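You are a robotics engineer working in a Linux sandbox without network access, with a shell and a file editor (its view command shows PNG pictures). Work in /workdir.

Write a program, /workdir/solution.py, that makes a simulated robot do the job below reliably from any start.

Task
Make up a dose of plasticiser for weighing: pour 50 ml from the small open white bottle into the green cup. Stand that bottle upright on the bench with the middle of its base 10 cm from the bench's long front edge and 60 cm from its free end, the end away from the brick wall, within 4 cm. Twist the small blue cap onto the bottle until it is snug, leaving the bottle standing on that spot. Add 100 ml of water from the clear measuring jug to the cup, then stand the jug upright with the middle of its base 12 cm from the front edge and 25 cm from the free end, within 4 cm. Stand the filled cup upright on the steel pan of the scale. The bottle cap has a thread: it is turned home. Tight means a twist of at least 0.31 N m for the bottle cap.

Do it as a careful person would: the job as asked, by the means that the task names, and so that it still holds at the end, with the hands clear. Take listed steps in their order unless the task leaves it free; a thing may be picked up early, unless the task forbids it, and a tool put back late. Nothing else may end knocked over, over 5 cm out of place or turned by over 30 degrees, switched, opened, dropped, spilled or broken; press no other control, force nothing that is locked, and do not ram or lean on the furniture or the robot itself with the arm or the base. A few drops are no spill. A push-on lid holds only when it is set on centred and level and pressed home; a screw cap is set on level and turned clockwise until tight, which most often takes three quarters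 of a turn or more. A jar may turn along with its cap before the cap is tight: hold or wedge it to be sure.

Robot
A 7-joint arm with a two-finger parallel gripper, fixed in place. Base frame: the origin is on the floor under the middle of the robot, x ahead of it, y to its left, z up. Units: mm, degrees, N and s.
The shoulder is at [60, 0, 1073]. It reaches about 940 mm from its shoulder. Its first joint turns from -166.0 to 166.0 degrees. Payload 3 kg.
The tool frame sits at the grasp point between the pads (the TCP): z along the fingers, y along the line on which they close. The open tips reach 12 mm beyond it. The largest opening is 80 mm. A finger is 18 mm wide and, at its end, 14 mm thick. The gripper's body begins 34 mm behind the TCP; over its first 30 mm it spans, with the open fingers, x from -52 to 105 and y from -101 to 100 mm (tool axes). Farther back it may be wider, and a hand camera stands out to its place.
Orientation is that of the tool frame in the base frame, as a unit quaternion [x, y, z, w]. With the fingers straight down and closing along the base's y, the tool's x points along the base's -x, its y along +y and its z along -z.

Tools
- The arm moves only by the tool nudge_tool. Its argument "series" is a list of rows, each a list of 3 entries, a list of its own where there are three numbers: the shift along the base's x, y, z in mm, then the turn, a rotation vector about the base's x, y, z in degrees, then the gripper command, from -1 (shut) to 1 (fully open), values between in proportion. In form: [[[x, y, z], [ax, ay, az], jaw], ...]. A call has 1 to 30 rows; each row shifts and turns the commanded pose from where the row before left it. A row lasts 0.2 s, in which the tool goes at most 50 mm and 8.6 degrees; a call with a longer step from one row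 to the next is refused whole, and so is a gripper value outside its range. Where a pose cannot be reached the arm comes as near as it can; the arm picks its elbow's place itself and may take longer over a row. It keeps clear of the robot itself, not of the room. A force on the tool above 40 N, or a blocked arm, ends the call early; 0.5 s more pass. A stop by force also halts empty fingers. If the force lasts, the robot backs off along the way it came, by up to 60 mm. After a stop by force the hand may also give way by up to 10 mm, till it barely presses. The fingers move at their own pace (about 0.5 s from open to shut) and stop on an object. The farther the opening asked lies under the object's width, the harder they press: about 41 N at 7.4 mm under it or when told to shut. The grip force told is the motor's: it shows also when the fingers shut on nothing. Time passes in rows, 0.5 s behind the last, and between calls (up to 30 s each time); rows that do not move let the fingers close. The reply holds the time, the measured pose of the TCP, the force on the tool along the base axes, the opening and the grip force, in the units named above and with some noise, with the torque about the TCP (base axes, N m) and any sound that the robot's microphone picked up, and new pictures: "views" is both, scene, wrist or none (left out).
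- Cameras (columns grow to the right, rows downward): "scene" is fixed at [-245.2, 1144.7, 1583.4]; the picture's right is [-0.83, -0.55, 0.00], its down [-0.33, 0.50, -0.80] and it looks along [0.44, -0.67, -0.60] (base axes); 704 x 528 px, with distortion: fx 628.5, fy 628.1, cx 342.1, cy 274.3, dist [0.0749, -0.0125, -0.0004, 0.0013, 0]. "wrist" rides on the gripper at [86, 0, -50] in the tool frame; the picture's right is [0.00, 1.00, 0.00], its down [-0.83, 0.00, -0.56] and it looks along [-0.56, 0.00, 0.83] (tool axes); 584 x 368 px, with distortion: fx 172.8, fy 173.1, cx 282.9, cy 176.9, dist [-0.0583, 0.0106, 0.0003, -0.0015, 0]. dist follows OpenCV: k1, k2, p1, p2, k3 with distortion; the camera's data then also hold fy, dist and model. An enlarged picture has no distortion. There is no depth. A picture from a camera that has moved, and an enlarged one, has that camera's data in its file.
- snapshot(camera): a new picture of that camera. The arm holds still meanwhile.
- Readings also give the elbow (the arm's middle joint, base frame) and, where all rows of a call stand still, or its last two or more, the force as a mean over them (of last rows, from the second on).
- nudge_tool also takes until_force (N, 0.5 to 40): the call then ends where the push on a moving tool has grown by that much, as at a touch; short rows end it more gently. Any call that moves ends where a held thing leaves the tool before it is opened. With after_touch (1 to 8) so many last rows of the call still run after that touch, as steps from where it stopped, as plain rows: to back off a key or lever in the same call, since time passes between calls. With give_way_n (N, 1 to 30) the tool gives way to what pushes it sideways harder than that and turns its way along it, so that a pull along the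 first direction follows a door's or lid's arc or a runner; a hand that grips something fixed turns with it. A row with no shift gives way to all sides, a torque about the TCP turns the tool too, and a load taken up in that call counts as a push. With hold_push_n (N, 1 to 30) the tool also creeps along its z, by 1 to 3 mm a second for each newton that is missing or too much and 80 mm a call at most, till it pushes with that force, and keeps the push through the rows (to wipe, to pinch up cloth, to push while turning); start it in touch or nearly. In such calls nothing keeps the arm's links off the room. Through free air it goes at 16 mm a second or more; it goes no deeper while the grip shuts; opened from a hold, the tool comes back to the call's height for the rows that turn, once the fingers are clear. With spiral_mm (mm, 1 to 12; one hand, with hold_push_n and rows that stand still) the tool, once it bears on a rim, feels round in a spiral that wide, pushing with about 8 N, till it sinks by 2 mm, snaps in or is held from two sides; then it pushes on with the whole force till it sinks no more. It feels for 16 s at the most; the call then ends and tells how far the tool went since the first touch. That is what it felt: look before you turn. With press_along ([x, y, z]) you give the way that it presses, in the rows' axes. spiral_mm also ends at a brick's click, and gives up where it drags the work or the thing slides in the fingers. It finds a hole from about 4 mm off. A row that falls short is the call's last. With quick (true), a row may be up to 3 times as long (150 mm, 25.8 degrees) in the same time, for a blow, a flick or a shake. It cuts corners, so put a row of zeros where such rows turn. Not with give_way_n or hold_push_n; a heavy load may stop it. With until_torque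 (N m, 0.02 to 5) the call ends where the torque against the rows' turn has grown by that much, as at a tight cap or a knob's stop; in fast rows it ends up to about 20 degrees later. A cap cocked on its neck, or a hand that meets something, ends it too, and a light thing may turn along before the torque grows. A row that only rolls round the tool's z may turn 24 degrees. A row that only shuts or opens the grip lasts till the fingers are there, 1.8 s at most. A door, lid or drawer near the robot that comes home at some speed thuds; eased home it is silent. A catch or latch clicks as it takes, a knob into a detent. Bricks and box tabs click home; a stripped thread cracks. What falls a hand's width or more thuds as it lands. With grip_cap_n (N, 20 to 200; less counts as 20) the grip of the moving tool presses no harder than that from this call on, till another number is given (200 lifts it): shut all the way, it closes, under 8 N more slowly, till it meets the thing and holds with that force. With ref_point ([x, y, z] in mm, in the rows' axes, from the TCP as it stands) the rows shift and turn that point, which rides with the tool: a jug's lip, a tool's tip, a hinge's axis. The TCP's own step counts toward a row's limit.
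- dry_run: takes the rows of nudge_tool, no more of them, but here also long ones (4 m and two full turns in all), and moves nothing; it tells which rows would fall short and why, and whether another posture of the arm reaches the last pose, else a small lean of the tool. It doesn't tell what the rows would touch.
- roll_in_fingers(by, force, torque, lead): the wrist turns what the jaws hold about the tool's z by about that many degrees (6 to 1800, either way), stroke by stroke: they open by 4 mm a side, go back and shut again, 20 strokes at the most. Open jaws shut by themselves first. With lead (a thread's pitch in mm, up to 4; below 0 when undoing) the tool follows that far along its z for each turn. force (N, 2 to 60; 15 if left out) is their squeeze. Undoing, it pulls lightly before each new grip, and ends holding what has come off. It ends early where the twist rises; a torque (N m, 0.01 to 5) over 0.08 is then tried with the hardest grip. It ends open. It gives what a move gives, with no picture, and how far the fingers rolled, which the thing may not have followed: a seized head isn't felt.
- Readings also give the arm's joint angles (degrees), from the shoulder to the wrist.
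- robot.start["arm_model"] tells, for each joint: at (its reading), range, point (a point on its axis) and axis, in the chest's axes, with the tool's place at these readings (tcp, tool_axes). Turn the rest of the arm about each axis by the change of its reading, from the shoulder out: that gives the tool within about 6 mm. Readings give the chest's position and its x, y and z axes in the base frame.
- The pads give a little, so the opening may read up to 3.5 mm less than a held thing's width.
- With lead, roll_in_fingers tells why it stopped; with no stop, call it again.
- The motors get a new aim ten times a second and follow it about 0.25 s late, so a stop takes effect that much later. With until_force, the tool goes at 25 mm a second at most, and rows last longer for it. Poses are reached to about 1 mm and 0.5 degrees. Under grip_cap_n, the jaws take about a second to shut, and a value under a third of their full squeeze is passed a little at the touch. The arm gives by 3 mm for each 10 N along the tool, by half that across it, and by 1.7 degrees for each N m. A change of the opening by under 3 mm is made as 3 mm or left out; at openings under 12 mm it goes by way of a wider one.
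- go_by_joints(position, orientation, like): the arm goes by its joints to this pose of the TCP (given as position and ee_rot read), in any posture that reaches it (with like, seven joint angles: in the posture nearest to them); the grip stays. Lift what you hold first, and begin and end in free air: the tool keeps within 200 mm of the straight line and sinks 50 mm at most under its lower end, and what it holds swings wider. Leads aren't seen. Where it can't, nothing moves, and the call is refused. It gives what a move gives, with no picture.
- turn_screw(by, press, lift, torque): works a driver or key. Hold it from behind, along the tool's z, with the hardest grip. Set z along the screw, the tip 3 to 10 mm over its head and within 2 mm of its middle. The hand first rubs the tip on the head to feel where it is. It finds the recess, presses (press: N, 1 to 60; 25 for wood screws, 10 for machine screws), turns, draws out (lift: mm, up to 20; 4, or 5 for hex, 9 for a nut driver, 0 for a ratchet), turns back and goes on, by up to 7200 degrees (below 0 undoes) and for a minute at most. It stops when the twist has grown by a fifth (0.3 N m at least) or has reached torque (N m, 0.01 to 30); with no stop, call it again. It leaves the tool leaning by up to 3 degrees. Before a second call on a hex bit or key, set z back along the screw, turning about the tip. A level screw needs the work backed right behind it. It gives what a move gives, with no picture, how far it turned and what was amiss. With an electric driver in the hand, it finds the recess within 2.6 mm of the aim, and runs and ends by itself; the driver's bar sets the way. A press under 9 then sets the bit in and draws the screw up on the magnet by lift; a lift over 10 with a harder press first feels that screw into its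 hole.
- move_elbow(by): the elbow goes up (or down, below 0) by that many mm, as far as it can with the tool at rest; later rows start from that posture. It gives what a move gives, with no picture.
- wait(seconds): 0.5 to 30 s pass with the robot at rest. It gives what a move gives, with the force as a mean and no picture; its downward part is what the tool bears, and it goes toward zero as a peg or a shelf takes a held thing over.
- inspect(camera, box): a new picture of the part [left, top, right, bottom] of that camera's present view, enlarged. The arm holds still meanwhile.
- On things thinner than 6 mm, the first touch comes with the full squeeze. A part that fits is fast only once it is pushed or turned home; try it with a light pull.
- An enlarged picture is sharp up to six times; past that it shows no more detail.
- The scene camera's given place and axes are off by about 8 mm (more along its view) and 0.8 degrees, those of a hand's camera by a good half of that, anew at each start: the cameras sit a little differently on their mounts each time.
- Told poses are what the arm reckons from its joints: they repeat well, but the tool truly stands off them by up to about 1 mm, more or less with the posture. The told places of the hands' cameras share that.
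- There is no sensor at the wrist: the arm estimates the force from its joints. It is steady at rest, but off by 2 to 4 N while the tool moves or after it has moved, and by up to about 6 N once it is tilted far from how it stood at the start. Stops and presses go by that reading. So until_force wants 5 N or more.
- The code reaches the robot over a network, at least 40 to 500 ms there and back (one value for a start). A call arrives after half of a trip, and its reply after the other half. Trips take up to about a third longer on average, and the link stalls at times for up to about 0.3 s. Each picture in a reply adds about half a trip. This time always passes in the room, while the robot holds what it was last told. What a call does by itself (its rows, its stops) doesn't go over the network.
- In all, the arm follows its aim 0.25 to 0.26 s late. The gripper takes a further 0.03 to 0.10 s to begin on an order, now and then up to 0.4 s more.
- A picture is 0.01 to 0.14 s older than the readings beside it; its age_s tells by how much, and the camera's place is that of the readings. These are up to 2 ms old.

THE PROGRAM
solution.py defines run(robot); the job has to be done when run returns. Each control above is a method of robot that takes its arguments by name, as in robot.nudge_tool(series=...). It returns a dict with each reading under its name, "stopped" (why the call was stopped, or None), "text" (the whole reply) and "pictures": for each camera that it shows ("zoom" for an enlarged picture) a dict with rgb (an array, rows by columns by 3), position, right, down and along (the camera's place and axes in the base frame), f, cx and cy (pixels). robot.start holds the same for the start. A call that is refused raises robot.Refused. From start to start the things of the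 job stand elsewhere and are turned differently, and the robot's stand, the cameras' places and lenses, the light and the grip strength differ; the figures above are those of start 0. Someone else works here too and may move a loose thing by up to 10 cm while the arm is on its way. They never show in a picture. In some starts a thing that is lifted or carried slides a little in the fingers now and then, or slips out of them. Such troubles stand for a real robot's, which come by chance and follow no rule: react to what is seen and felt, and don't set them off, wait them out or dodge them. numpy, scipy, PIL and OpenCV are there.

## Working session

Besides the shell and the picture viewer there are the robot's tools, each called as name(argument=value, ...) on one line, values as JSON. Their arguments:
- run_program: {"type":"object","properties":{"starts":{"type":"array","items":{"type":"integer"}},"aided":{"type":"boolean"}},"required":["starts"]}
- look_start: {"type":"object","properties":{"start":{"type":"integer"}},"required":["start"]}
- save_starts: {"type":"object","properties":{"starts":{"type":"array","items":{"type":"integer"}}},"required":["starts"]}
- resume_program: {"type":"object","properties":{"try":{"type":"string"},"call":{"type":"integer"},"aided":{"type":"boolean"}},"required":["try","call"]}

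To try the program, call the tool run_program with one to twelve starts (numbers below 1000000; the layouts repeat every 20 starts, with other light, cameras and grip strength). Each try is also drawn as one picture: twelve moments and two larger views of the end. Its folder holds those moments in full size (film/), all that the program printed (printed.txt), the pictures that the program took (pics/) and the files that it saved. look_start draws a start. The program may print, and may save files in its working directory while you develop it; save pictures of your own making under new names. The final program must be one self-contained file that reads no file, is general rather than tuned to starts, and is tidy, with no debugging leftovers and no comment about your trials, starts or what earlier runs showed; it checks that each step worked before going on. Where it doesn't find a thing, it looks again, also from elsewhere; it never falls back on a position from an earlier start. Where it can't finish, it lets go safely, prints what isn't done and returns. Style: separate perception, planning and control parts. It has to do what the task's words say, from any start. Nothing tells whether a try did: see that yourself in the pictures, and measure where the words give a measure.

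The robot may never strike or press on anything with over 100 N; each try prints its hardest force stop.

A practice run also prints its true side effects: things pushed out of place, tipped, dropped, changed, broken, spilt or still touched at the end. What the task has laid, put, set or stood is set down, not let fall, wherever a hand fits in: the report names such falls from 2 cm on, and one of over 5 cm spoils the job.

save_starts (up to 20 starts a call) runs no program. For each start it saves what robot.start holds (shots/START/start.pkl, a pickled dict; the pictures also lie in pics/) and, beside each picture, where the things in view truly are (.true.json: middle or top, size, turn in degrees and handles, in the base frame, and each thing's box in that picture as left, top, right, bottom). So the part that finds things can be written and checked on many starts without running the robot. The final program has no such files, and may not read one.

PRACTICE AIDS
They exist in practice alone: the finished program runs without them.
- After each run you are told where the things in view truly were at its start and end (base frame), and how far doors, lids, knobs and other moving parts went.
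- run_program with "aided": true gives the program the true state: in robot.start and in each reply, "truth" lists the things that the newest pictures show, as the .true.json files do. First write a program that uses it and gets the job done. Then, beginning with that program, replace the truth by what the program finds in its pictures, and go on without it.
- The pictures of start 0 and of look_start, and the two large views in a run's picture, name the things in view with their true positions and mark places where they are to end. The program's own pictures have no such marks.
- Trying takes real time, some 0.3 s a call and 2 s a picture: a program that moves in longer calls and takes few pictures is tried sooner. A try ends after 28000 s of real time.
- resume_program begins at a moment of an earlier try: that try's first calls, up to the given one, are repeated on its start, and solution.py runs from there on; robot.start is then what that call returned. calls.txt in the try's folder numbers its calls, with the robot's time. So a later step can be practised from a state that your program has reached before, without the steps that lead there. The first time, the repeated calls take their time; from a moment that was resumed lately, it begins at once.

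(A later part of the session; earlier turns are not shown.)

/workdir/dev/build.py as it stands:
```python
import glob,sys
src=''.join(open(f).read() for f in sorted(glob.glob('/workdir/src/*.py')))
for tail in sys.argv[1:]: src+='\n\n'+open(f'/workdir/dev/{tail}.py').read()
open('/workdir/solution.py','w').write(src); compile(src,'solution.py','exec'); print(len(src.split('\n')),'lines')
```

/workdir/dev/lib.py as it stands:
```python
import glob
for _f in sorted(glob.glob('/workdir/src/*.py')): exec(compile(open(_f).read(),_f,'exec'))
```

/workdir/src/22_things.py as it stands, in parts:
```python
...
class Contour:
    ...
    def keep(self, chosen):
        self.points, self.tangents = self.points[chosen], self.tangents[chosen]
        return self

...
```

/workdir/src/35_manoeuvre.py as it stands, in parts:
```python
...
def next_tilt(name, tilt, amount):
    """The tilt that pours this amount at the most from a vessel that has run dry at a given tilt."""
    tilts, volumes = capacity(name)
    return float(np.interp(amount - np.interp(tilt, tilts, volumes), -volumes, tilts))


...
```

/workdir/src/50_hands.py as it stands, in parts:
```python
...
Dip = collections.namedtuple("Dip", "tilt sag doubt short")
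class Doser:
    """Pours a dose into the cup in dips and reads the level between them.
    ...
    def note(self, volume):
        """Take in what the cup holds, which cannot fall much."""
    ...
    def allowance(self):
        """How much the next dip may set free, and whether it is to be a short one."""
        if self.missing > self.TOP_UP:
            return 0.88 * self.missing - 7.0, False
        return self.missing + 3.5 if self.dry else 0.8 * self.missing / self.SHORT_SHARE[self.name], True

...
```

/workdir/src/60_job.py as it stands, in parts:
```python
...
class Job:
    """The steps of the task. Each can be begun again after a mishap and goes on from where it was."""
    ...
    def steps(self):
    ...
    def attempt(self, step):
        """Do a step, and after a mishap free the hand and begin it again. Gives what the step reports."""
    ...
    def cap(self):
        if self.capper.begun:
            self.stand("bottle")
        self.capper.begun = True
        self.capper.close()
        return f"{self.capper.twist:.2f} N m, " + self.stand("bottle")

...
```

```bash
cd /workdir && cat > /tmp/mc.py <<'E'
import sys,functools; sys.path.insert(0,'/workdir/dev')
import lib; from lib import *
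lib.capacity=functools.lru_cache(lib.capacity); cap=lib.capacity
class H: arm=observer=scene=None
def trial(rng,name,p,credit,neck,sig):
    amount=50. if name=='bottle' else 100.; base=0. if name=='bottle' else 50.
    d=Doser(H,name,amount,0. if name=='bottle' else None); d.DRY_CREDIT=credit
    T,V=cap(name); keep=lambda t: np.interp(t,T,V); content=keep(rng.uniform(79,84) if name=='bottle' else rng.uniform(56,60)); cup=0.; dips=0
    dry_at=lambda: np.interp(-content,-V,T)
    for hold in range(30):
        d.tilt,d.last,d.hold_changed=d.sure_tilt,None,True; e0=rng.normal(0,.3 if name=='bottle' else .6); err=e0; swing=0.; n=0
        for _ in range(40):
            if rng.random()<p:
                n+=1; s=abs(rng.normal(0,2.5)); swing+=s; new=e0+rng.normal(0,sig); meas=max(s+new-err,0); err=new
                d.tilt,d.last,d.hold_changed=d.sure_tilt,d.last and d.last._replace(sag=meas+.3),True
                if rng.random()<.25: break
            v=base+cup+rng.normal(0,.6); d.note(v if v>8 else 0.)
            if d.missing<d.CLOSE_ENOUGH[d.hold_changed]: return cup,dips,hold
            if n>=2 and rng.random()<.6: break
            top=0
            if neck and name=='bottle' and d.hold_changed and d.poured>12:
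                top=max(dry_at()-err+rng.normal(.2,.38),d.sure_tilt-1.); d.tilt,d.dry=top-.4,False; d.sure_tilt=min(d.sure_tilt,d.tilt)
            a,short=d.allowance(); t=max(next_tilt(name,d.tilt,a)+rng.normal(0,.15),top); dips+=1
            head=content-keep(t+err)
            g=(max(head-(3 if name=='bottle' else 0),0)*rng.uniform(.55,.95) if short else max(head+rng.normal(-1,2.5),0)*(head>2)); cup+=g; content-=g
            d.last=Dip(t,0.,d.TILT_DOUBT[name]+swing,short); d.hold_changed=False
    return np.nan,dips,30
for name,p,sig in (('bottle',0,0),('bottle',.2,.8),('bottle',.47,.8),('bottle',.7,.8),('jug',.2,1.),('jug',.47,1.)):
    for credit,neck in ((0,0),(.1,0),(.15,0),(.25,0),(.15,1)):
        if name=='jug' and neck: continue
        rng=np.random.default_rng(1); r=np.array([trial(rng,name,p,credit,neck,sig) for _ in range(600)]); A=50 if name=='bottle' else 100
        print(name,p,credit,neck,'unfinished %.3f'%np.isnan(r[:,0]).mean(),'dose',np.nanpercentile(r[:,0],[1,50,90,99]).round(1),'>+7.5: %.3f >+10: %.3f'%((r[:,0]>A+7.5).mean(),(r[:,0]>A+10).mean()),'dips',np.percentile(r[:,1],[50,95]),'holds',np.percentile(r[:,2],[50,95]))
E
time python3 /tmp/mc.py
```

```text
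bottle 0 0 0 unfinished 0.000 dose [47.2 50.1 53.2 57.1] >+7.5: 0.007 >+10: 0.000 dips [5. 7.] holds [0. 0.]
bottle 0 0.1 0 unfinished 0.000 dose [47.2 50.1 53.2 57.1] >+7.5: 0.007 >+10: 0.000 dips [5. 7.] holds [0. 0.]
bottle 0 0.15 0 unfinished 0.000 dose [47.2 50.1 53.2 57.1] >+7.5: 0.007 >+10: 0.000 dips [5. 7.] holds [0. 0.]
bottle 0 0.25 0 unfinished 0.000 dose [47.2 50.1 53.2 57.1] >+7.5: 0.007 >+10: 0.000 dips [5. 7.] holds [0. 0.]
bottle 0 0.15 1 unfinished 0.000 dose [47.2 50.1 53.2 57.1] >+7.5: 0.007 >+10: 0.000 dips [5. 7.] holds [0. 0.]
bottle 0.2 0 0 unfinished 0.000 dose [46.3 49.8 53.1 55.9] >+7.5: 0.005 >+10: 0.000 dips [ 6. 14.] holds [0. 3.]
bottle 0.2 0.1 0 unfinished 0.000 dose [46.4 49.8 53.1 55.8] >+7.5: 0.003 >+10: 0.000 dips [ 6. 14.] holds [0. 3.]
bottle 0.2 0.15 0 unfinished 0.000 dose [46.4 49.8 53.1 56. ] >+7.5: 0.003 >+10: 0.000 dips [ 6. 14.] holds [0. 3.]
bottle 0.2 0.25 0 unfinished 0.000 dose [46.4 49.9 53.2 56.2] >+7.5: 0.003 >+10: 0.000 dips [ 6. 14.] holds [0. 3.]
bottle 0.2 0.15 1 unfinished 0.000 dose [46.5 49.8 53.4 56.4] >+7.5: 0.005 >+10: 0.002 dips [6. 9.] holds [0. 2.]
bottle 0.47 0 0 unfinished 0.017 dose [45.3 49.3 53.  57.4] >+7.5: 0.010 >+10: 0.003 dips [12. 50.] holds [ 4. 18.]
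bottle 0.47 0.1 0 unfinished 0.002 dose [46.1 49.2 53.2 58.2] >+7.5: 0.012 >+10: 0.002 dips [12.   41.05] holds [ 3. 15.]
bottle 0.47 0.15 0 unfinished 0.000 dose [45.6 49.2 53.  59. ] >+7.5: 0.013 >+10: 0.007 dips [12. 35.] holds [ 3. 13.]
bottle 0.47 0.25 0 unfinished 0.000 dose [45.8 49.3 52.9 60.4] >+7.5: 0.023 >+10: 0.013 dips [12. 32.] holds [ 3. 12.]
bottle 0.47 0.15 1 unfinished 0.000 dose [45.9 49.7 53.4 56.7] >+7.5: 0.005 >+10: 0.000 dips [ 7. 15.] holds [2. 6.]
bottle 0.7 0 0 unfinished 0.395 dose [45.6 48.7 52.6 55.8] >+7.5: 0.002 >+10: 0.000 dips [37.5 62. ] holds [21. 30.]
bottle 0.7 0.1 0 unfinished 0.237 dose [45.3 48.9 53.5 59.9] >+7.5: 0.015 >+10: 0.008 dips [33. 58.] holds [18. 30.]
bottle 0.7 0.15 0 unfinished 0.170 dose [45.3 49.  53.1 60.6] >+7.5: 0.018 >+10: 0.010 dips [30.5 56. ] holds [16. 30.]
bottle 0.7 0.25 0 unfinished 0.073 dose [45.7 49.1 53.9 63.5] >+7.5: 0.048 >+10: 0.028 dips [26. 49.] holds [13. 30.]
bottle 0.7 0.15 1 unfinished 0.000 dose [45.9 49.5 53.6 58.4] >+7.5: 0.020 >+10: 0.007 dips [11. 25.] holds [ 6. 15.]
jug 0.2 0 0 unfinished 0.000 dose [ 95.5  99.9 103.5 107.3] >+7.5: 0.008 >+10: 0.003 dips [ 5. 21.] holds [0. 3.]
jug 0.2 0.1 0 unfinished 0.000 dose [ 95.9 100.1 103.8 107.3] >+7.5: 0.008 >+10: 0.005 dips [ 5. 19.] holds [0. 3.]
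jug 0.2 0.15 0 unfinished 0.000 dose [ 95.6  99.9 103.5 107.1] >+7.5: 0.007 >+10: 0.003 dips [ 5. 18.] holds [0. 3.]
jug 0.2 0.25 0 unfinished 0.000 dose [ 95.6  99.9 103.5 108. ] >+7.5: 0.013 >+10: 0.005 dips [ 5.   17.05] holds [0. 3.]
jug 0.47 0 0 unfinished 0.070 dose [ 95.3  99.8 103.9 115.2] >+7.5: 0.030 >+10: 0.018 dips [11.   83.05] holds [ 3. 30.]
jug 0.47 0.1 0 unfinished 0.002 dose [ 95.1  99.7 103.9 112.9] >+7.5: 0.037 >+10: 0.025 dips [12. 50.] holds [ 3. 18.]
jug 0.47 0.15 0 unfinished 0.000 dose [ 95.2  99.8 104.7 117.8] >+7.5: 0.045 >+10: 0.032 dips [11. 42.] holds [ 3. 16.]
jug 0.47 0.25 0 unfinished 0.000 dose [ 95.2  99.7 104.5 117.8] >+7.5: 0.042 >+10: 0.032 dips [10. 33.] holds [ 3. 12.]
real	0m3.726s
user	0m3.835s
sys	0m0.072s
```

```bash
cd /workdir && cat > dev/tail_pour.py <<'E'

def dev_run(robot):
    job = Job(robot)
    for title, step in job.steps()[:3]:
        print(title, job.attempt(step))
E
python3 dev/build.py tail_pour tail_log
```

```text
2469 lines
```

run_program(starts=[107,112,108,91], aided=true)

```text
start 107: the program ran to its end; ended at 430 s after 219 calls; force stops 0; side effects: none; picture: runs/048_start107/film.png
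truly, at the start (base frame, mm): plasticiser bottle middle [621.0, 458.0, 932.0], turned 6.0 degrees; mixing cup middle [330.0, 440.0, 893.0], turned 0.0 degrees; front of the bench top [750.0, 440.0, 850.0], turned 0.0 degrees; measuring jug middle [185.0, 440.0, 922.0], turned 0.0 degrees; bench scale pan top [190.0, 880.0, 955.0], turned 0.0 degrees; masonry sponge middle [320.0, 620.0, 873.0]
truly, at the end (base frame, mm): plasticiser bottle middle [450.0, 410.0, 932.0], turned 47.0 degrees; mixing cup middle [330.0, 440.0, 893.0], turned 0.0 degrees; front of the bench top [750.0, 440.0, 850.0], turned 0.0 degrees; measuring jug middle [185.0, 440.0, 922.0], turned 0.0 degrees; bench scale pan top [190.0, 880.0, 955.0], turned 0.0 degrees; mortar dropping middle [450.0, 620.0, 861.0], turned 100.0 degrees; masonry sponge middle [320.0, 620.0, 873.0]; half brick middle [570.0, 655.0, 878.0], turned 8.0 degrees; bottle cap middle [700.0, 430.0, 858.0], turned 0.0 degrees; bench scale tare button middle [250.0, 716.0, 914.0], slid to -0.0 (shut 0.0, open 2.0); scrubbing brush middle [147.0, 620.0, 892.0], turned 2.0 degrees; face brick middle [760.0, 665.0, 878.0], turned -4.0 degrees
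truly, parts that move: bench scale tare button slides from 0 (shut) to 2 (open) mm: -0 at the start, -0 to -0 on the way, -0 at the end; power isolator turns from -90 (shut) to 0 (open) degrees: 0 at the start, 0 to 0 on the way, 0 at the end; belt direction switch turns from -40 (shut) to 40 (open) degrees: 40 at the start, 40 to 40 on the way, 40 at the end; belt speed dial turns from -60 (shut) to 60 (open) degrees: 0 at the start, 0 to 0 on the way, 0 at the end; stop button slides from 0 (shut) to 5 (open) mm: -0 at the start, -0 to -0 on the way, -0 at the end; start button slides from 0 (shut) to 5 (open) mm: -0 at the start, -0 to -0 on the way, -0 at the end; count reset button slides from 0 (shut) to 5 (open) mm: -0 at the start, -0 to -0 on the way, -0 at the end
find the bench and the things None
Mishap: the bottle no longer sits as it was gripped.
Mishap: the bottle no longer sits as it was gripped.
Mishap: the level in the cup is not to be seen.
pour the plasticiser 49 ml
stand the bottle on its spot 2 mm off

start 112: the program ran to its end; ended at 616 s after 315 calls; force stops 0; side effects: none; picture: runs/048_start112/film.png
truly, at the start (base frame, mm): plasticiser bottle middle [592.0, 403.0, 932.0], turned 137.0 degrees; mixing cup middle [330.0, 414.0, 893.0], turned 0.0 degrees; front of the bench top [750.0, 390.0, 850.0], turned 0.0 degrees; measuring jug middle [73.0, 431.0, 922.0], turned -116.0 degrees; bench scale pan top [190.0, 854.0, 955.0], turned 0.0 degrees
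truly, at the end (base frame, mm): plasticiser bottle middle [450.0, 358.0, 932.0], turned 83.0 degrees; mixing cup middle [330.0, 414.0, 893.0], turned 0.0 degrees; front of the bench top [750.0, 390.0, 850.0], turned 0.0 degrees; measuring jug middle [73.0, 431.0, 922.0], turned -116.0 degrees; bench scale pan top [190.0, 854.0, 955.0], turned 0.0 degrees; bottle cap middle [700.0, 404.0, 858.0], turned 0.0 degrees; mortar dropping middle [450.0, 594.0, 861.0], turned 100.0 degrees; half brick middle [570.0, 629.0, 878.0], turned 8.0 degrees; masonry sponge middle [320.0, 594.0, 873.0]
truly, parts that move: bench scale tare button slides from 0 (shut) to 2 (open) mm: -0 at the start, -0 to -0 on the way, -0 at the end; power isolator turns from -90 (shut) to 0 (open) degrees: 0 at the start, 0 to 0 on the way, 0 at the end; mortar pump slides from 0 (shut) to 35 (open) mm: -0 at the start, -0 to -0 on the way, -0 at the end; belt direction switch turns from -40 (shut) to 40 (open) degrees: 40 at the start, 40 to 40 on the way, 40 at the end; stop button slides from 0 (shut) to 5 (open) mm: -0 at the start, -0 to -0 on the way, -0 at the end; start button slides from 0 (shut) to 5 (open) mm: -0 at the start, -0 to -0 on the way, -0 at the end; belt speed dial turns from -60 (shut) to 60 (open) degrees: 0 at the start, 0 to 0 on the way, 0 at the end
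find the bench and the things None
Mishap: the bottle no longer sits as it was gripped.
Mishap: the bottle no longer sits as it was gripped.
Mishap: the level in the cup is not to be seen.
Mishap: the bottle no longer sits as it was gripped.
Mishap: the level in the cup is not to be seen.
pour the plasticiser 48 ml
stand the bottle on its spot 0 mm off

start 108: the program ran to its end; ended at 210 s after 98 calls; force stops 0; side effects: none; picture: runs/048_start108/film.png
truly, at the start (base frame, mm): plasticiser bottle middle [538.0, 420.0, 932.0], turned 27.0 degrees; mixing cup middle [280.0, 440.0, 893.0], turned 0.0 degrees; front of the bench top [700.0, 440.0, 850.0], turned 0.0 degrees; measuring jug middle [135.0, 440.0, 922.0], turned 0.0 degrees; bench scale pan top [140.0, 880.0, 955.0], turned 0.0 degrees; scrubbing brush middle [97.0, 620.0, 892.0], turned 2.0 degrees; bench scale tare button middle [200.0, 716.0, 914.0], slid to -0.0 (shut 0.0, open 2.0); masonry sponge middle [270.0, 620.0, 873.0]
truly, at the end (base frame, mm): plasticiser bottle middle [397.0, 410.0, 932.0], turned 61.0 degrees; mixing cup middle [280.0, 440.0, 893.0], turned 0.0 degrees; front of the bench top [700.0, 440.0, 850.0], turned 0.0 degrees; measuring jug middle [135.0, 440.0, 922.0], turned 0.0 degrees; mortar dropping middle [400.0, 620.0, 861.0], turned 100.0 degrees; masonry sponge middle [270.0, 620.0, 873.0]; half brick middle [520.0, 655.0, 878.0], turned 8.0 degrees; bottle cap middle [650.0, 430.0, 858.0], turned 0.0 degrees; scrubbing brush middle [97.0, 620.0, 892.0], turned 2.0 degrees; face brick middle [710.0, 665.0, 878.0], turned -4.0 degrees
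truly, parts that move: bench scale tare button slides from 0 (shut) to 2 (open) mm: -0 at the start, -0 to -0 on the way, -0 at the end; spray bottle trigger turns from 0 (shut) to 20 (open) degrees: -0 at the start, -0 to -0 on the way, -0 at the end; mortar pump slides from 0 (shut) to 35 (open) mm: -0 at the start, -0 to -0 on the way, -0 at the end; power isolator turns from -90 (shut) to 0 (open) degrees: 0 at the start, 0 to 0 on the way, 0 at the end; belt direction switch turns from -40 (shut) to 40 (open) degrees: 40 at the start, 40 to 40 on the way, 40 at the end; start button slides from 0 (shut) to 5 (open) mm: -0 at the start, -0 to -0 on the way, -0 at the end; stop button slides from 0 (shut) to 5 (open) mm: -0 at the start, -0 to -0 on the way, -0 at the end
find the bench and the things None
pour the plasticiser 48 ml
stand the bottle on its spot 3 mm off

start 91: the program ran to its end; ended at 352 s after 157 calls; force stops 0; side effects: none; picture: runs/048_start91/film.png
truly, at the start (base frame, mm): plasticiser bottle middle [581.0, -127.0, 932.0], turned -45.0 degrees; mixing cup middle [424.0, 70.0, 893.0], turned 48.0 degrees; front of the bench top [700.0, -219.0, 850.0], turned -45.0 degrees; measuring jug middle [266.0, 184.0, 922.0], turned 177.0 degrees; bench scale pan top [602.0, 474.0, 955.0], turned -45.0 degrees; masonry sponge middle [510.0, 199.0, 873.0]; mortar dropping middle [602.0, 107.0, 861.0], turned 55.0 degrees
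truly, at the end (base frame, mm): plasticiser bottle middle [473.0, -41.0, 932.0], turned -60.0 degrees; mixing cup middle [424.0, 70.0, 893.0], turned 48.0 degrees; front of the bench top [700.0, -219.0, 850.0], turned -45.0 degrees; measuring jug middle [266.0, 184.0, 922.0], turned 177.0 degrees; bench scale pan top [602.0, 474.0, 955.0], turned -45.0 degrees; bottle cap middle [644.0, -204.0, 858.0], turned -45.0 degrees; mortar dropping middle [602.0, 107.0, 861.0], turned 55.0 degrees; half brick middle [711.0, 47.0, 878.0], turned -37.0 degrees; masonry sponge middle [510.0, 199.0, 873.0]; face brick middle [853.0, -81.0, 878.0], turned -49.0 degrees; bench scale tare button middle [529.0, 316.0, 914.0], slid to -0.0 (shut 0.0, open 2.0)
truly, parts that move: bench scale tare button slides from 0 (shut) to 2 (open) mm: -0 at the start, -0 to -0 on the way, -0 at the end; mortar pump slides from 0 (shut) to 35 (open) mm: -0 at the start, -0 to -0 on the way, -0 at the end; power isolator turns from -90 (shut) to 0 (open) degrees: 0 at the start, 0 to 0 on the way, 0 at the end; belt direction switch turns from -40 (shut) to 40 (open) degrees: 40 at the start, 40 to 40 on the way, 40 at the end; start button slides from 0 (shut) to 5 (open) mm: -0 at the start, -0 to -0 on the way, -0 at the end; stop button slides from 0 (shut) to 5 (open) mm: -0 at the start, -0 to -0 on the way, -0 at the end
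find the bench and the things None
Mishap: the bottle no longer sits as it was gripped.
Mishap: the bottle no longer sits as it was gripped.
pour the plasticiser 48 ml
stand the bottle on its spot 17 mm off
```

```bash
cd /workdir; for d in runs/048_*; do echo; echo $d; grep -v " fit\|plan" $d/notes.txt | grep -v "held.* 0.0[0-9]*$" | cut -d' ' -f2- | sed 's/bottle //' | tr '\n' ';' | sed 's/;dip/\n dip/g'; done
```

```text
runs/048_start107
STEP None t 43.7;held [-0.4 -1.2  0.   0. ] 0.85 0.25;close True 69.7 44.2;held [-7.1  0.   1.8  7. ] 0.67 0.59;SLID;level 4.35 0.0
 dip 75.0 78.07 False;held [-9.8  0.   2.4  8.3] 0.65 0.46;SLID;level 4.35 0.0;held [ 1.  -0.9 -0.7  0.2] 0.84 0.22;close True 69.5 44.3;held [-12.2   0.    0.5  -1.2] 0.51 0.36;SLID;level 4.35 0.0;held [-11.8   0.    2.5   0.4] 0.85 0.13;SLID;held [-0.4 -1.2  0.   0. ] 0.84 0.22;close True 69.5 44.2;held [-2.4  0.   2.   0. ] 0.61 0.45;SLID;level 4.35 0.0
 dip 75.24 77.65 False;level 4.35 0.0
 dip 77.65 80.06 False;level 4.35 0.0
 dip 80.06 82.81 False;held [-3.4  0.   3.1  6.6] 0.58 0.44;SLID;level 4.35 0.0
 dip 78.66 81.15 False;level 4.35 0.0
 dip 81.15 83.33 False;level 10.17 25.4
 dip 83.33 84.26 False;level 11.69 32.2
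 dip 84.26 86.1 True;held [-4.4  0.   5.1 10.2] 0.64 0.29;SLID;level None None;held [-1.  -0.9 -0.4  0. ] 0.86 0.32;close True 68.1 44.0;held [ 0.   0.  -0.3 -0.2] 0.61 -0.0;level 15.45 49.4;STEP 49 ml t 408.2;STEP 2 mm off t 430.0;
runs/048_start108
STEP None t 41.4;held [ 0.  -0.6 -2.  -0.8] 0.77 0.33;close True 69.1 30.2;level 4.35 0.0
 dip 75.0 77.67 False;level 4.35 0.0
 dip 77.67 80.2 False;level 4.35 0.0
 dip 80.2 82.55 False;level 7.94 15.5
 dip 82.55 84.17 False;level 13.5 40.4
 dip 84.17 85.19 True;level 15.23 48.4;STEP 48 ml t 185.9;held [ 0.4  0.   1.7 -0.5] 0.79 0.18;held [ 0.4  0.   1.7 -0.5] 0.8 0.16;STEP 3 mm off t 209.2;
runs/048_start112
STEP None t 41.8;held [ 1.6  0.  -1.4 -0.3] 0.7 0.57;close True 68.3 36.3;held [-34.7   0.    6.4   0.1] 0.64 0.65;SLID;level 5.7 5.8;held [ 1.4  0.3 -1.6  0. ] 0.71 0.56;close True 69.7 36.1;held [-14.4   0.    2.8  -3.8] 0.66 0.64;SLID;level 4.35 0.0;held [-15.4   0.    3.1  -2. ] 0.77 0.3;SLID;held [ 1.6  0.6 -1.7 -0.3] 0.7 0.6;close True 69.2 36.2;level 4.35 0.0
 dip 75.0 77.33 False;held [0.4 0.  4.4 3.6] 0.54 0.13;SLID;level 4.35 0.0
 dip 75.0 77.81 False;level 4.35 0.0
 dip 77.81 80.6 False;held [-1.   0.   5.   6.8] 0.47 0.32;SLID;level None None;held [ 1.   0.3 -2.  -0.3] 0.71 0.58;close True 69.7 36.0;level 4.35 0.0
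 dip 76.41 78.89 False;level 4.35 0.0
 dip 78.89 80.97 False;held [-9.4  0.   2.7  1.9] 0.62 0.56;SLID;level 6.54 9.4;held [ 1.6  0.  -1.4  0. ] 0.71 0.62;close True 68.9 36.1;level 4.35 0.0
 dip 77.58 79.55 False;level 4.35 0.0
 dip 79.55 81.79 False;level 7.15 12.1
 dip 81.79 83.54 False;held [-1.4  0.   1.4  2.4] 0.52 0.38;SLID;level None None;held [ 2.   0.3 -1.6  0. ] 0.71 0.63;close True 69.7 36.3;level 10.01 24.7;neck True 0.975; neck 78.97 0.0; neck 79.89 0.0; neck 80.33 0.0; neck 81.17 0.0; neck 81.62 0.0; neck 81.98 0.0; neck 82.89 0.07; neck 83.34 0.28;brim 82.94 80.39
 dip 82.94 84.14 False;level 14.45 44.8
 dip 84.14 84.5 True;level 14.92 47.0
 dip 84.4 84.56 True;level 15.21 48.3;STEP 48 ml t 595.4;STEP 0 mm off t 615.6;
runs/048_start91
STEP None t 55.9;held [-1.4 -0.6 -1.   0.2] 0.84 0.46;close True 69.0 23.3;held [-26.    0.    5.    0.2] 0.65 0.59;SLID;level 4.35 0.0;held [-28.3   0.    6.7  -0.1] 0.8 0.23;SLID;held [-0.4 -0.3 -1.4  0.5] 0.82 0.31;close True 69.7 23.2;held [-31.6   0.    4.8  -1.4] 0.64 0.64;SLID;level 4.35 0.0;held [-1.  -0.3 -0.4  0.2] 0.8 0.41;close True 69.2 22.6;level 4.35 0.0
 dip 75.0 78.15 False;level 4.35 0.0
 dip 78.15 80.53 False;level 4.35 0.0
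 dip 80.53 83.03 False;level 11.47 31.2
 dip 83.03 85.08 True;level 15.14 48.0;STEP 48 ml t 325.8;held [ 0.   0.   3.  -0.1] 0.67 0.25;SLID;STEP 17 mm off t 350.7;
```

```bash
cd /workdir && python3 dev/build.py && cp solution.py /tmp/solution_v9.py && wc -l solution.py && python3 -c "import ast;ast.parse(open('solution.py').read())" && tail -30 solution.py && cp -r src src_bak9 2>/dev/null; ls
```

```text
2411 lines
2410 solution.py
            self.stand("bottle")
        self.capper.begun = True
        self.capper.close()
        return f"{self.capper.twist:.2f} N m, " + self.stand("bottle")

    def weigh(self):
        scene = self.scene
        goals = [scene.pan - nearer * heading(scene.bench.yaw + 90.0) for nearer in (0.0, 20.0, 40.0, 55.0)]
        for _ in range(3):
            if scene.foot["cup"][2] == PAN_Z:
                offset = np.abs(scene.bench.local(self.observer.locate("cup")) - scene.bench.local(scene.pan))[:2]
                if (offset + OUTLINE["cup"][0, 0] < np.array(PAN_SIZE) / 2.0).all():
                    return f"{np.linalg.norm(offset):.0f} mm from the pan's middle"
            self.handler.put_down(self.handler.pick("cup", lambda: cup_plans(self.planner, goals)).goal)
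        raise Trouble("the cup does not stay on the pan")

    def check(self):
        return ", ".join(f"{name} {self.stand(name)}" for name in SPOTS)


def run(robot):
    job = Job(robot)
    steps = job.steps()
    for index, (title, step) in enumerate(steps):
        try:
            report = job.attempt(step)
        except Trouble:
            print("Not done: " + "; ".join(title for title, _ in steps[index:]) + ".")
            return
        print(f"Done: {title}" + (f" ({report})." if report else "."))
dev
pics
runs
shots
solution.py
src
src_bak1
src_bak2
src_bak3
src_bak4
src_bak5
src_bak6
src_bak7
src_bak8
src_bak9
start0
```

run_program(starts=[113,114,115,116,131,132])

```text
start 113: the program ran to its end; ended at 706 s after 378 calls; force stops 1, the hardest at 40 N; side effects: none; picture: runs/049_start113/film.png
truly, at the start (base frame, mm): plasticiser bottle middle [568.0, 455.0, 932.0], turned 44.0 degrees; mixing cup middle [280.0, 440.0, 893.0], turned 0.0 degrees; front of the bench top [700.0, 440.0, 850.0], turned 0.0 degrees; measuring jug middle [138.0, 468.0, 922.0], turned -84.0 degrees; bench scale pan top [140.0, 880.0, 955.0], turned 0.0 degrees; bottle cap middle [650.0, 430.0, 858.0], turned 0.0 degrees
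truly, at the end (base frame, mm): plasticiser bottle middle [405.0, 417.0, 932.0], turned 1.0 degrees; mixing cup middle [138.0, 835.0, 998.0], turned 60.0 degrees; measuring jug middle [66.0, 433.0, 922.0], turned 22.0 degrees; scrubbing brush middle [97.0, 620.0, 892.0], turned 2.0 degrees; bench scale tare button middle [200.0, 716.0, 914.0], slid to -0.0 (shut 0.0, open 2.0); masonry sponge middle [270.0, 620.0, 873.0]; bottle cap middle [405.0, 417.0, 1010.0], turned 138.0 degrees; wire brush middle [-115.0, 735.0, 870.0], turned 93.0 degrees
truly, parts that move: bench scale tare button slides from 0 (shut) to 2 (open) mm: -0 at the start, -0 to -0 on the way, -0 at the end; spray bottle trigger turns from 0 (shut) to 20 (open) degrees: -0 at the start, -0 to -0 on the way, -0 at the end; mortar pump slides from 0 (shut) to 35 (open) mm: -0 at the start, -0 to -0 on the way, -0 at the end; power isolator turns from -90 (shut) to 0 (open) degrees: 0 at the start, 0 to 0 on the way, 0 at the end; belt direction switch turns from -40 (shut) to 40 (open) degrees: 40 at the start, 40 to 40 on the way, 40 at the end; stop button slides from 0 (shut) to 5 (open) mm: -0 at the start, -0 to -0 on the way, -0 at the end; start button slides from 0 (shut) to 5 (open) mm: -0 at the start, -0 to -0 on the way, -0 at the end; count reset button slides from 0 (shut) to 5 (open) mm: -0 at the start, -0 to -0 on the way, -0 at the end
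Done: find the bench and the things.
Done: pour the plasticiser (52 ml).
Done: stand the bottle on its spot (0 mm off).
Done: cap the bottle (0.28 N m, 10 mm off).
Done: add the water (101 ml).
Done: stand the jug on its spot (3 mm off).
Done: stand the cup on the scale (42 mm from the pan's middle).
Done: check that all is in place (bottle 9 mm off, jug 4 mm off).

start 114: the program ran to its end; ended at 624 s after 323 calls; force stops 2, the hardest at 40 N; side effects: none; picture: runs/049_start114/film.png
truly, at the start (base frame, mm): plasticiser bottle middle [539.0, 436.0, 932.0], turned 73.0 degrees; mixing cup middle [272.0, 400.0, 893.0], turned 10.0 degrees; front of the bench top [700.0, 440.0, 850.0], turned 0.0 degrees; measuring jug middle [102.0, 450.0, 922.0], turned -107.0 degrees; bench scale pan top [140.0, 880.0, 955.0], turned 0.0 degrees; masonry sponge middle [270.0, 620.0, 873.0]; scrubbing brush middle [97.0, 620.0, 892.0], turned 2.0 degrees; bench scale tare button middle [200.0, 716.0, 914.0], slid to -0.0 (shut 0.0, open 2.0); mortar dropping middle [400.0, 620.0, 861.0], turned 100.0 degrees
truly, at the end (base frame, mm): plasticiser bottle middle [401.0, 413.0, 932.0], turned 157.0 degrees; mixing cup middle [139.0, 835.0, 998.0], turned 133.0 degrees; front of the bench top [700.0, 440.0, 850.0], turned 0.0 degrees; measuring jug middle [64.0, 417.0, 922.0], turned -52.0 degrees; bench scale pan top [140.0, 880.0, 955.0], turned 0.0 degrees; scrubbing brush middle [97.0, 620.0, 892.0], turned 2.0 degrees; bottle cap middle [401.0, 413.0, 1010.0], turned -78.0 degrees; masonry sponge middle [270.0, 620.0, 873.0]; bench scale tare button middle [200.0, 716.0, 914.0], slid to -0.0 (shut 0.0, open 2.0); mortar dropping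 middle [400.0, 620.0, 861.0], turned 100.0 degrees
truly, parts that move: bench scale tare button slides from 0 (shut) to 2 (open) mm: -0 at the start, -0 to -0 on the way, -0 at the end; mortar pump slides from 0 (shut) to 35 (open) mm: -0 at the start, -0 to -0 on the way, -0 at the end; power isolator turns from -90 (shut) to 0 (open) degrees: 0 at the start, 0 to 0 on the way, 0 at the end; belt direction switch turns from -40 (shut) to 40 (open) degrees: 40 at the start, 40 to 40 on the way, 40 at the end; start button slides from 0 (shut) to 5 (open) mm: -0 at the start, -0 to -0 on the way, -0 at the end; stop button slides from 0 (shut) to 5 (open) mm: -0 at the start, -0 to -0 on the way, -0 at the end
Done: find the bench and the things.
Done: pour the plasticiser (49 ml).
Done: stand the bottle on its spot (3 mm off).
Done: cap the bottle (0.41 N m, 3 mm off).
Done: add the water (99 ml).
Done: stand the jug on its spot (6 mm off).
Done: stand the cup on the scale (41 mm from the pan's middle).
Done: check that all is in place (bottle 4 mm off, jug 6 mm off).

start 115: the program ran to its end; ended at 898 s after 491 calls; force stops 2, the hardest at 40 N; side effects: none; picture: runs/049_start115/film.png
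truly, at the start (base frame, mm): plasticiser bottle middle [438.0, 156.0, 932.0], turned -45.0 degrees; mixing cup middle [208.0, 320.0, 893.0], turned -144.0 degrees; front of the bench top [559.0, 64.0, 850.0], turned -45.0 degrees; measuring jug middle [81.0, 462.0, 922.0], turned 105.0 degrees; bench scale pan top [459.0, 757.0, 955.0], turned -45.0 degrees; scrubbing brush middle [245.0, 603.0, 892.0], turned -43.0 degrees; masonry sponge middle [368.0, 481.0, 873.0]
truly, at the end (base frame, mm): plasticiser bottle middle [324.0, 255.0, 932.0], turned -57.0 degrees; mixing cup middle [443.0, 739.0, 998.0], turned -22.0 degrees; front of the bench top [559.0, 64.0, 850.0], turned -45.0 degrees; measuring jug middle [78.0, 507.0, 922.0], turned -156.0 degrees; scrubbing brush middle [245.0, 603.0, 892.0], turned -43.0 degrees; bench scale tare button middle [386.0, 599.0, 914.0], slid to -0.0 (shut 0.0, open 2.0); masonry sponge middle [368.0, 481.0, 873.0]; bottle cap middle [324.0, 255.0, 1010.0], turned 92.0 degrees; wire brush middle [176.0, 834.0, 870.0], turned 48.0 degrees
truly, parts that move: bench scale tare button slides from 0 (shut) to 2 (open) mm: -0 at the start, -0 to -0 on the way, -0 at the end; spray bottle trigger turns from 0 (shut) to 20 (open) degrees: -0 at the start, -0 to -0 on the way, -0 at the end; belt direction switch turns from -40 (shut) to 40 (open) degrees: 40 at the start, 40 to 40 on the way, 40 at the end; power isolator turns from -90 (shut) to 0 (open) degrees: 0 at the start, 0 to 0 on the way, 0 at the end; mortar pump slides from 0 (shut) to 35 (open) mm: -0 at the start, -0 to -0 on the way, -0 at the end
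Done: find the bench and the things.
Mishap: the bottle slipped out of the fingers.
Mishap: the bottle no longer sits as it was gripped.
Mishap: the bottle no longer sits as it was gripped.
Done: pour the plasticiser (48 ml).
Done: stand the bottle on its spot (2 mm off).
Done: cap the bottle (0.35 N m, 1 mm off).
Done: add the water (101 ml).
Done: stand the jug on its spot (2 mm off).
Done: stand the cup on the scale (22 mm from the pan's middle).
Done: check that all is in place (bottle 2 mm off, jug 2 mm off).

start 116: the program ran to its end; ended at 756 s after 388 calls; force stops 2, the hardest at 40 N; side effects: none; picture: runs/049_start116/film.png
truly, at the start (base frame, mm): plasticiser bottle middle [533.0, 381.0, 932.0], turned 127.0 degrees; mixing cup middle [280.0, 413.0, 893.0], turned 0.0 degrees; front of the bench top [700.0, 390.0, 850.0], turned 0.0 degrees; measuring jug middle [85.0, 436.0, 922.0], turned -80.0 degrees; bench scale pan top [140.0, 853.0, 955.0], turned 0.0 degrees
truly, at the end (base frame, mm): plasticiser bottle middle [407.0, 365.0, 932.0], turned 154.0 degrees; mixing cup middle [138.0, 847.0, 998.0], turned 148.0 degrees; front of the bench top [700.0, 390.0, 850.0], turned 0.0 degrees; measuring jug middle [63.0, 380.0, 922.0], turned 2.0 degrees; bench scale pan top [140.0, 853.0, 955.0], turned 0.0 degrees; scrubbing brush middle [97.0, 593.0, 892.0], turned 2.0 degrees; bottle cap middle [407.0, 365.0, 1010.0], turned -158.0 degrees; masonry sponge middle [270.0, 593.0, 873.0]; bench scale tare button middle [200.0, 689.0, 914.0], slid to -0.0 (shut 0.0, open 2.0)
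truly, parts that move: bench scale tare button slides from 0 (shut) to 2 (open) mm: -0 at the start, -0 to -0 on the way, -0 at the end; power isolator turns from -90 (shut) to 0 (open) degrees: 0 at the start, 0 to 0 on the way, 0 at the end; mortar pump slides from 0 (shut) to 35 (open) mm: -0 at the start, -0 to -0 on the way, -0 at the end; belt direction switch turns from -40 (shut) to 40 (open) degrees: 40 at the start, 40 to 40 on the way, 40 at the end; start button slides from 0 (shut) to 5 (open) mm: -0 at the start, -0 to -0 on the way, -0 at the end; stop button slides from 0 (shut) to 5 (open) mm: -0 at the start, -0 to -0 on the way, -0 at the end; agitator switch turns from -40 (shut) to 40 (open) degrees: -40 at the start, -40 to -40 on the way, -40 at the end; emergency stop slides from 0 (shut) to 8 (open) mm: 0 at the start, 0 to 0 on the way, 0 at the end
Done: find the bench and the things.
Done: pour the plasticiser (51 ml).
Done: stand the bottle on its spot (1 mm off).
Mishap: the cap slipped out of the fingers.
Done: cap the bottle (0.34 N m, 10 mm off).
Done: add the water (99 ml).
Done: stand the jug on its spot (4 mm off).
Done: stand the cup on the scale (2 mm from the pan's middle).
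Done: check that all is in place (bottle 9 mm off, jug 4 mm off).

start 131: the program ran to its end; ended at 352 s after 205 calls; force stops 0; side effects: none; picture: runs/049_start131/film.png
truly, at the start (base frame, mm): plasticiser bottle middle [581.0, -127.0, 932.0], turned -45.0 degrees; mixing cup middle [424.0, 70.0, 893.0], turned 48.0 degrees; front of the bench top [700.0, -219.0, 850.0], turned -45.0 degrees; measuring jug middle [266.0, 184.0, 922.0], turned 177.0 degrees; bench scale pan top [602.0, 474.0, 955.0], turned -45.0 degrees; bench scale tare button middle [529.0, 316.0, 914.0], slid to -0.0 (shut 0.0, open 2.0); scrubbing brush middle [387.0, 321.0, 892.0], turned -43.0 degrees; bench scale middle [588.0, 460.0, 1060.0], turned -45.0 degrees; masonry sponge middle [510.0, 199.0, 873.0]; wire brush middle [319.0, 552.0, 870.0], turned 48.0 degrees; spray bottle trigger middle [469.0, 748.0, 1075.0], turned to -0.0 degrees (shut 0.0, open 20.0)
truly, at the end (base frame, mm): plasticiser bottle middle [582.0, -129.0, 932.0], turned -75.0 degrees; mixing cup middle [424.0, 70.0, 893.0], turned 48.0 degrees; front of the bench top [700.0, -219.0, 850.0], turned -45.0 degrees; measuring jug middle [266.0, 184.0, 922.0], turned 177.0 degrees; bench scale pan top [602.0, 474.0, 955.0], turned -45.0 degrees; bottle cap middle [644.0, -204.0, 858.0], turned -45.0 degrees; half brick middle [711.0, 47.0, 878.0], turned -37.0 degrees; face brick middle [853.0, -81.0, 878.0], turned -49.0 degrees; mortar dropping middle [602.0, 107.0, 861.0], turned 55.0 degrees; jointing iron middle [883.0, 45.0, 864.0], turned 133.0 degrees; masonry sponge middle [510.0, 199.0, 873.0]
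truly, parts that move: bench scale tare button slides from 0 (shut) to 2 (open) mm: -0 at the start, -0 to -0 on the way, -0 at the end; spray bottle trigger turns from 0 (shut) to 20 (open) degrees: -0 at the start, -0 to -0 on the way, -0 at the end; mortar pump slides from 0 (shut) to 35 (open) mm: -0 at the start, -0 to -0 on the way, -0 at the end; power isolator turns from -90 (shut) to 0 (open) degrees: 0 at the start, 0 to 0 on the way, 0 at the end; belt direction switch turns from -40 (shut) to 40 (open) degrees: 40 at the start, 40 to 40 on the way, 40 at the end; start button slides from 0 (shut) to 5 (open) mm: -0 at the start, -0 to -0 on the way, -0 at the end; stop button slides from 0 (shut) to 5 (open) mm: -0 at the start, -0 to -0 on the way, -0 at the end
Done: find the bench and the things.
Mishap: the level in the cup is not to be seen.
Mishap: the level in the cup is not to be seen.
Mishap: the level in the cup is not to be seen.
Mishap: the level in the cup is not to be seen.
Mishap: the level in the cup is not to be seen.
Not done: pour the plasticiser; stand the bottle on its spot; cap the bottle; add the water; stand the jug on its spot; stand the cup on the scale; check that all is in place.

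start 132: the program ran to its end; ended at 672 s after 305 calls; force stops 0; side effects: none; picture: runs/049_start132/film.png
truly, at the start (base frame, mm): plasticiser bottle middle [592.0, 403.0, 932.0], turned 137.0 degrees; mixing cup middle [330.0, 414.0, 893.0], turned 0.0 degrees; front of the bench top [750.0, 390.0, 850.0], turned 0.0 degrees; measuring jug middle [73.0, 431.0, 922.0], turned -116.0 degrees; bench scale pan top [190.0, 854.0, 955.0], turned 0.0 degrees
truly, at the end (base frame, mm): plasticiser bottle middle [451.0, 365.0, 932.0], turned -137.0 degrees; mixing cup middle [186.0, 830.0, 998.0], turned 89.0 degrees; front of the bench top [750.0, 390.0, 850.0], turned 0.0 degrees; measuring jug middle [86.0, 382.0, 922.0], turned 173.0 degrees; scrubbing brush middle [147.0, 594.0, 892.0], turned 2.0 degrees; bench scale tare button middle [250.0, 690.0, 914.0], slid to -0.0 (shut 0.0, open 2.0); bottle cap middle [451.0, 365.0, 1010.0], turned -85.0 degrees; masonry sponge middle [320.0, 594.0, 873.0]; wire brush middle [-65.0, 709.0, 870.0], turned 93.0 degrees
truly, parts that move: bench scale tare button slides from 0 (shut) to 2 (open) mm: -0 at the start, -0 to -0 on the way, -0 at the end; mortar pump slides from 0 (shut) to 35 (open) mm: -0 at the start, -0 to -0 on the way, -0 at the end; power isolator turns from -90 (shut) to 0 (open) degrees: 0 at the start, 0 to 0 on the way, 0 at the end; belt direction switch turns from -40 (shut) to 40 (open) degrees: 40 at the start, 40 to 40 on the way, 40 at the end; stop button slides from 0 (shut) to 5 (open) mm: -0 at the start, -0 to -0 on the way, -0 at the end; start button slides from 0 (shut) to 5 (open) mm: -0 at the start, -0 to -0 on the way, -0 at the end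; belt speed dial turns from -60 (shut) to 60 (open) degrees: 0 at the start, 0 to 0 on the way, 0 at the end; agitator switch turns from -40 (shut) to 40 (open) degrees: -40 at the start, -40 to -40 on the way, -40 at the end
Mishap: the cup is not to be seen.
Done: find the bench and the things.
Done: pour the plasticiser (51 ml).
Done: stand the bottle on its spot (2 mm off).
Done: cap the bottle (0.33 N m, 6 mm off).
Done: add the water (98 ml).
Done: stand the jug on its spot (4 mm off).
Done: stand the cup on the scale (21 mm from the pan's middle).
Done: check that all is in place (bottle 5 mm off, jug 4 mm off).
```

```bash
cd /workdir && ls runs/049_start131 && cat runs/049_start131/calls.txt | head -80 && ls runs/049_start131/pics | head -100 | tr '\n' ' '
```

```text
calls.txt
film
film.png
pics
printed.txt
solution.py
1 2.0 s go_by_joints
2 3.7 s go_by_joints
3 3.8 s snapshot
4 4.0 s inspect
5 4.1 s inspect
6 4.3 s snapshot
7 6.6 s go_by_joints
8 8.7 s go_by_joints
9 8.8 s inspect
10 8.9 s snapshot
11 11.3 s go_by_joints
12 13.6 s go_by_joints
13 13.7 s inspect
14 13.8 s snapshot
15 15.2 s go_by_joints
16 16.8 s go_by_joints
17 16.9 s snapshot
18 19.3 s go_by_joints
19 21.0 s go_by_joints
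20 21.1 s snapshot
21 23.7 s go_by_joints
22 26.6 s go_by_joints
23 26.7 s inspect
24 26.8 s snapshot
25 27.2 s inspect
26 27.4 s inspect
27 29.7 s go_by_joints
28 29.8 s inspect
29 30.0 s snapshot
30 30.7 s inspect
31 33.2 s go_by_joints
32 33.4 s snapshot
33 34.9 s inspect
34 36.8 s go_by_joints
35 36.9 s inspect
36 39.3 s go_by_joints
37 41.4 s go_by_joints
38 41.4 s inspect
39 41.6 s snapshot
40 43.6 s nudge_tool
41 45.9 s go_by_joints
42 47.8 s go_by_joints
43 50.3 s go_by_joints
44 51.1 s nudge_tool
45 51.2 s inspect
46 53.6 s nudge_tool
47 53.6 s inspect
48 54.5 s nudge_tool
49 58.7 s nudge_tool
50 59.9 s nudge_tool
51 60.0 s snapshot
52 61.8 s nudge_tool
53 65.0 s nudge_tool
54 70.7 s nudge_tool
55 70.8 s snapshot
56 71.4 s inspect
57 71.6 s snapshot
58 75.1 s nudge_tool
59 75.1 s snapshot
60 78.9 s nudge_tool
61 79.0 s snapshot
62 80.4 s nudge_tool
63 85.0 s nudge_tool
64 86.2 s nudge_tool
65 89.2 s nudge_tool
66 91.6 s go_by_joints
67 91.7 s inspect
68 91.9 s snapshot
69 94.0 s nudge_tool
70 95.6 s go_by_joints
71 97.2 s go_by_joints
72 98.0 s nudge_tool
73 98.1 s inspect
74 100.5 s nudge_tool
75 100.6 s inspect
76 101.5 s nudge_tool
77 105.7 s nudge_tool
78 106.9 s nudge_tool
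79 106.9 s snapshot
80 108.8 s nudge_tool
000_scene.json 000_scene.png 000_wrist.json 000_wrist.png 003_wrist.json 003_wrist.png 004_zoom.json 004_zoom.png 005_zoom.json 005_zoom.png 006_wrist.json 006_wrist.png 010_zoom.json 010_zoom.png 011_wrist.json 011_wrist.png 015_zoom.json 015_zoom.png 016_wrist.json 016_wrist.png 019_wrist.json 019_wrist.png 023_wrist.json 023_wrist.png 027_zoom.json 027_zoom.png 028_wrist.json 028_wrist.png 029_zoom.json 029_zoom.png 030_zoom.json 030_zoom.png 032_zoom.json 032_zoom.png 033_wrist.json 033_wrist.png 034_zoom.json 034_zoom.png 037_wrist.json 037_wrist.png 038_zoom.json 038_zoom.png 040_zoom.json 040_zoom.png 044_zoom.json 044_zoom.png 045_wrist.json 045_wrist.png 053_zoom.json 053_zoom.png 055_zoom.json 055_zoom.png 060_wrist.json 060_wrist.png 066_wrist.json 066_wrist.png 067_zoom.json 067_zoom.png 068_wrist.json 068_wrist.png 070_wrist.json 070_wrist.png 073_wrist.json 073_wrist.png 081_zoom.json 081_zoom.png 082_wrist.json 082_wrist.png 088_zoom.json 088_zoom.png 090_zoom.json 090_zoom.png 095_wrist.json 095_wrist.png 100_wrist.json 100_wrist.png 101_zoom.json 101_zoom.png 102_wrist.json 102_wrist.png 105_wrist.json 105_wrist.png 107_wrist.json 107_wrist.png 118_zoom.json 118_zoom.png 119_wrist.json 119_wrist.png 127_zoom.json 127_zoom.png 130_zoom.json 130_zoom.png 134_wrist.json 134_wrist.png 139_wrist.json 139_wrist.png 140_zoom.json 140_zoom.png 141_wrist.json 141_wrist.png 
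```

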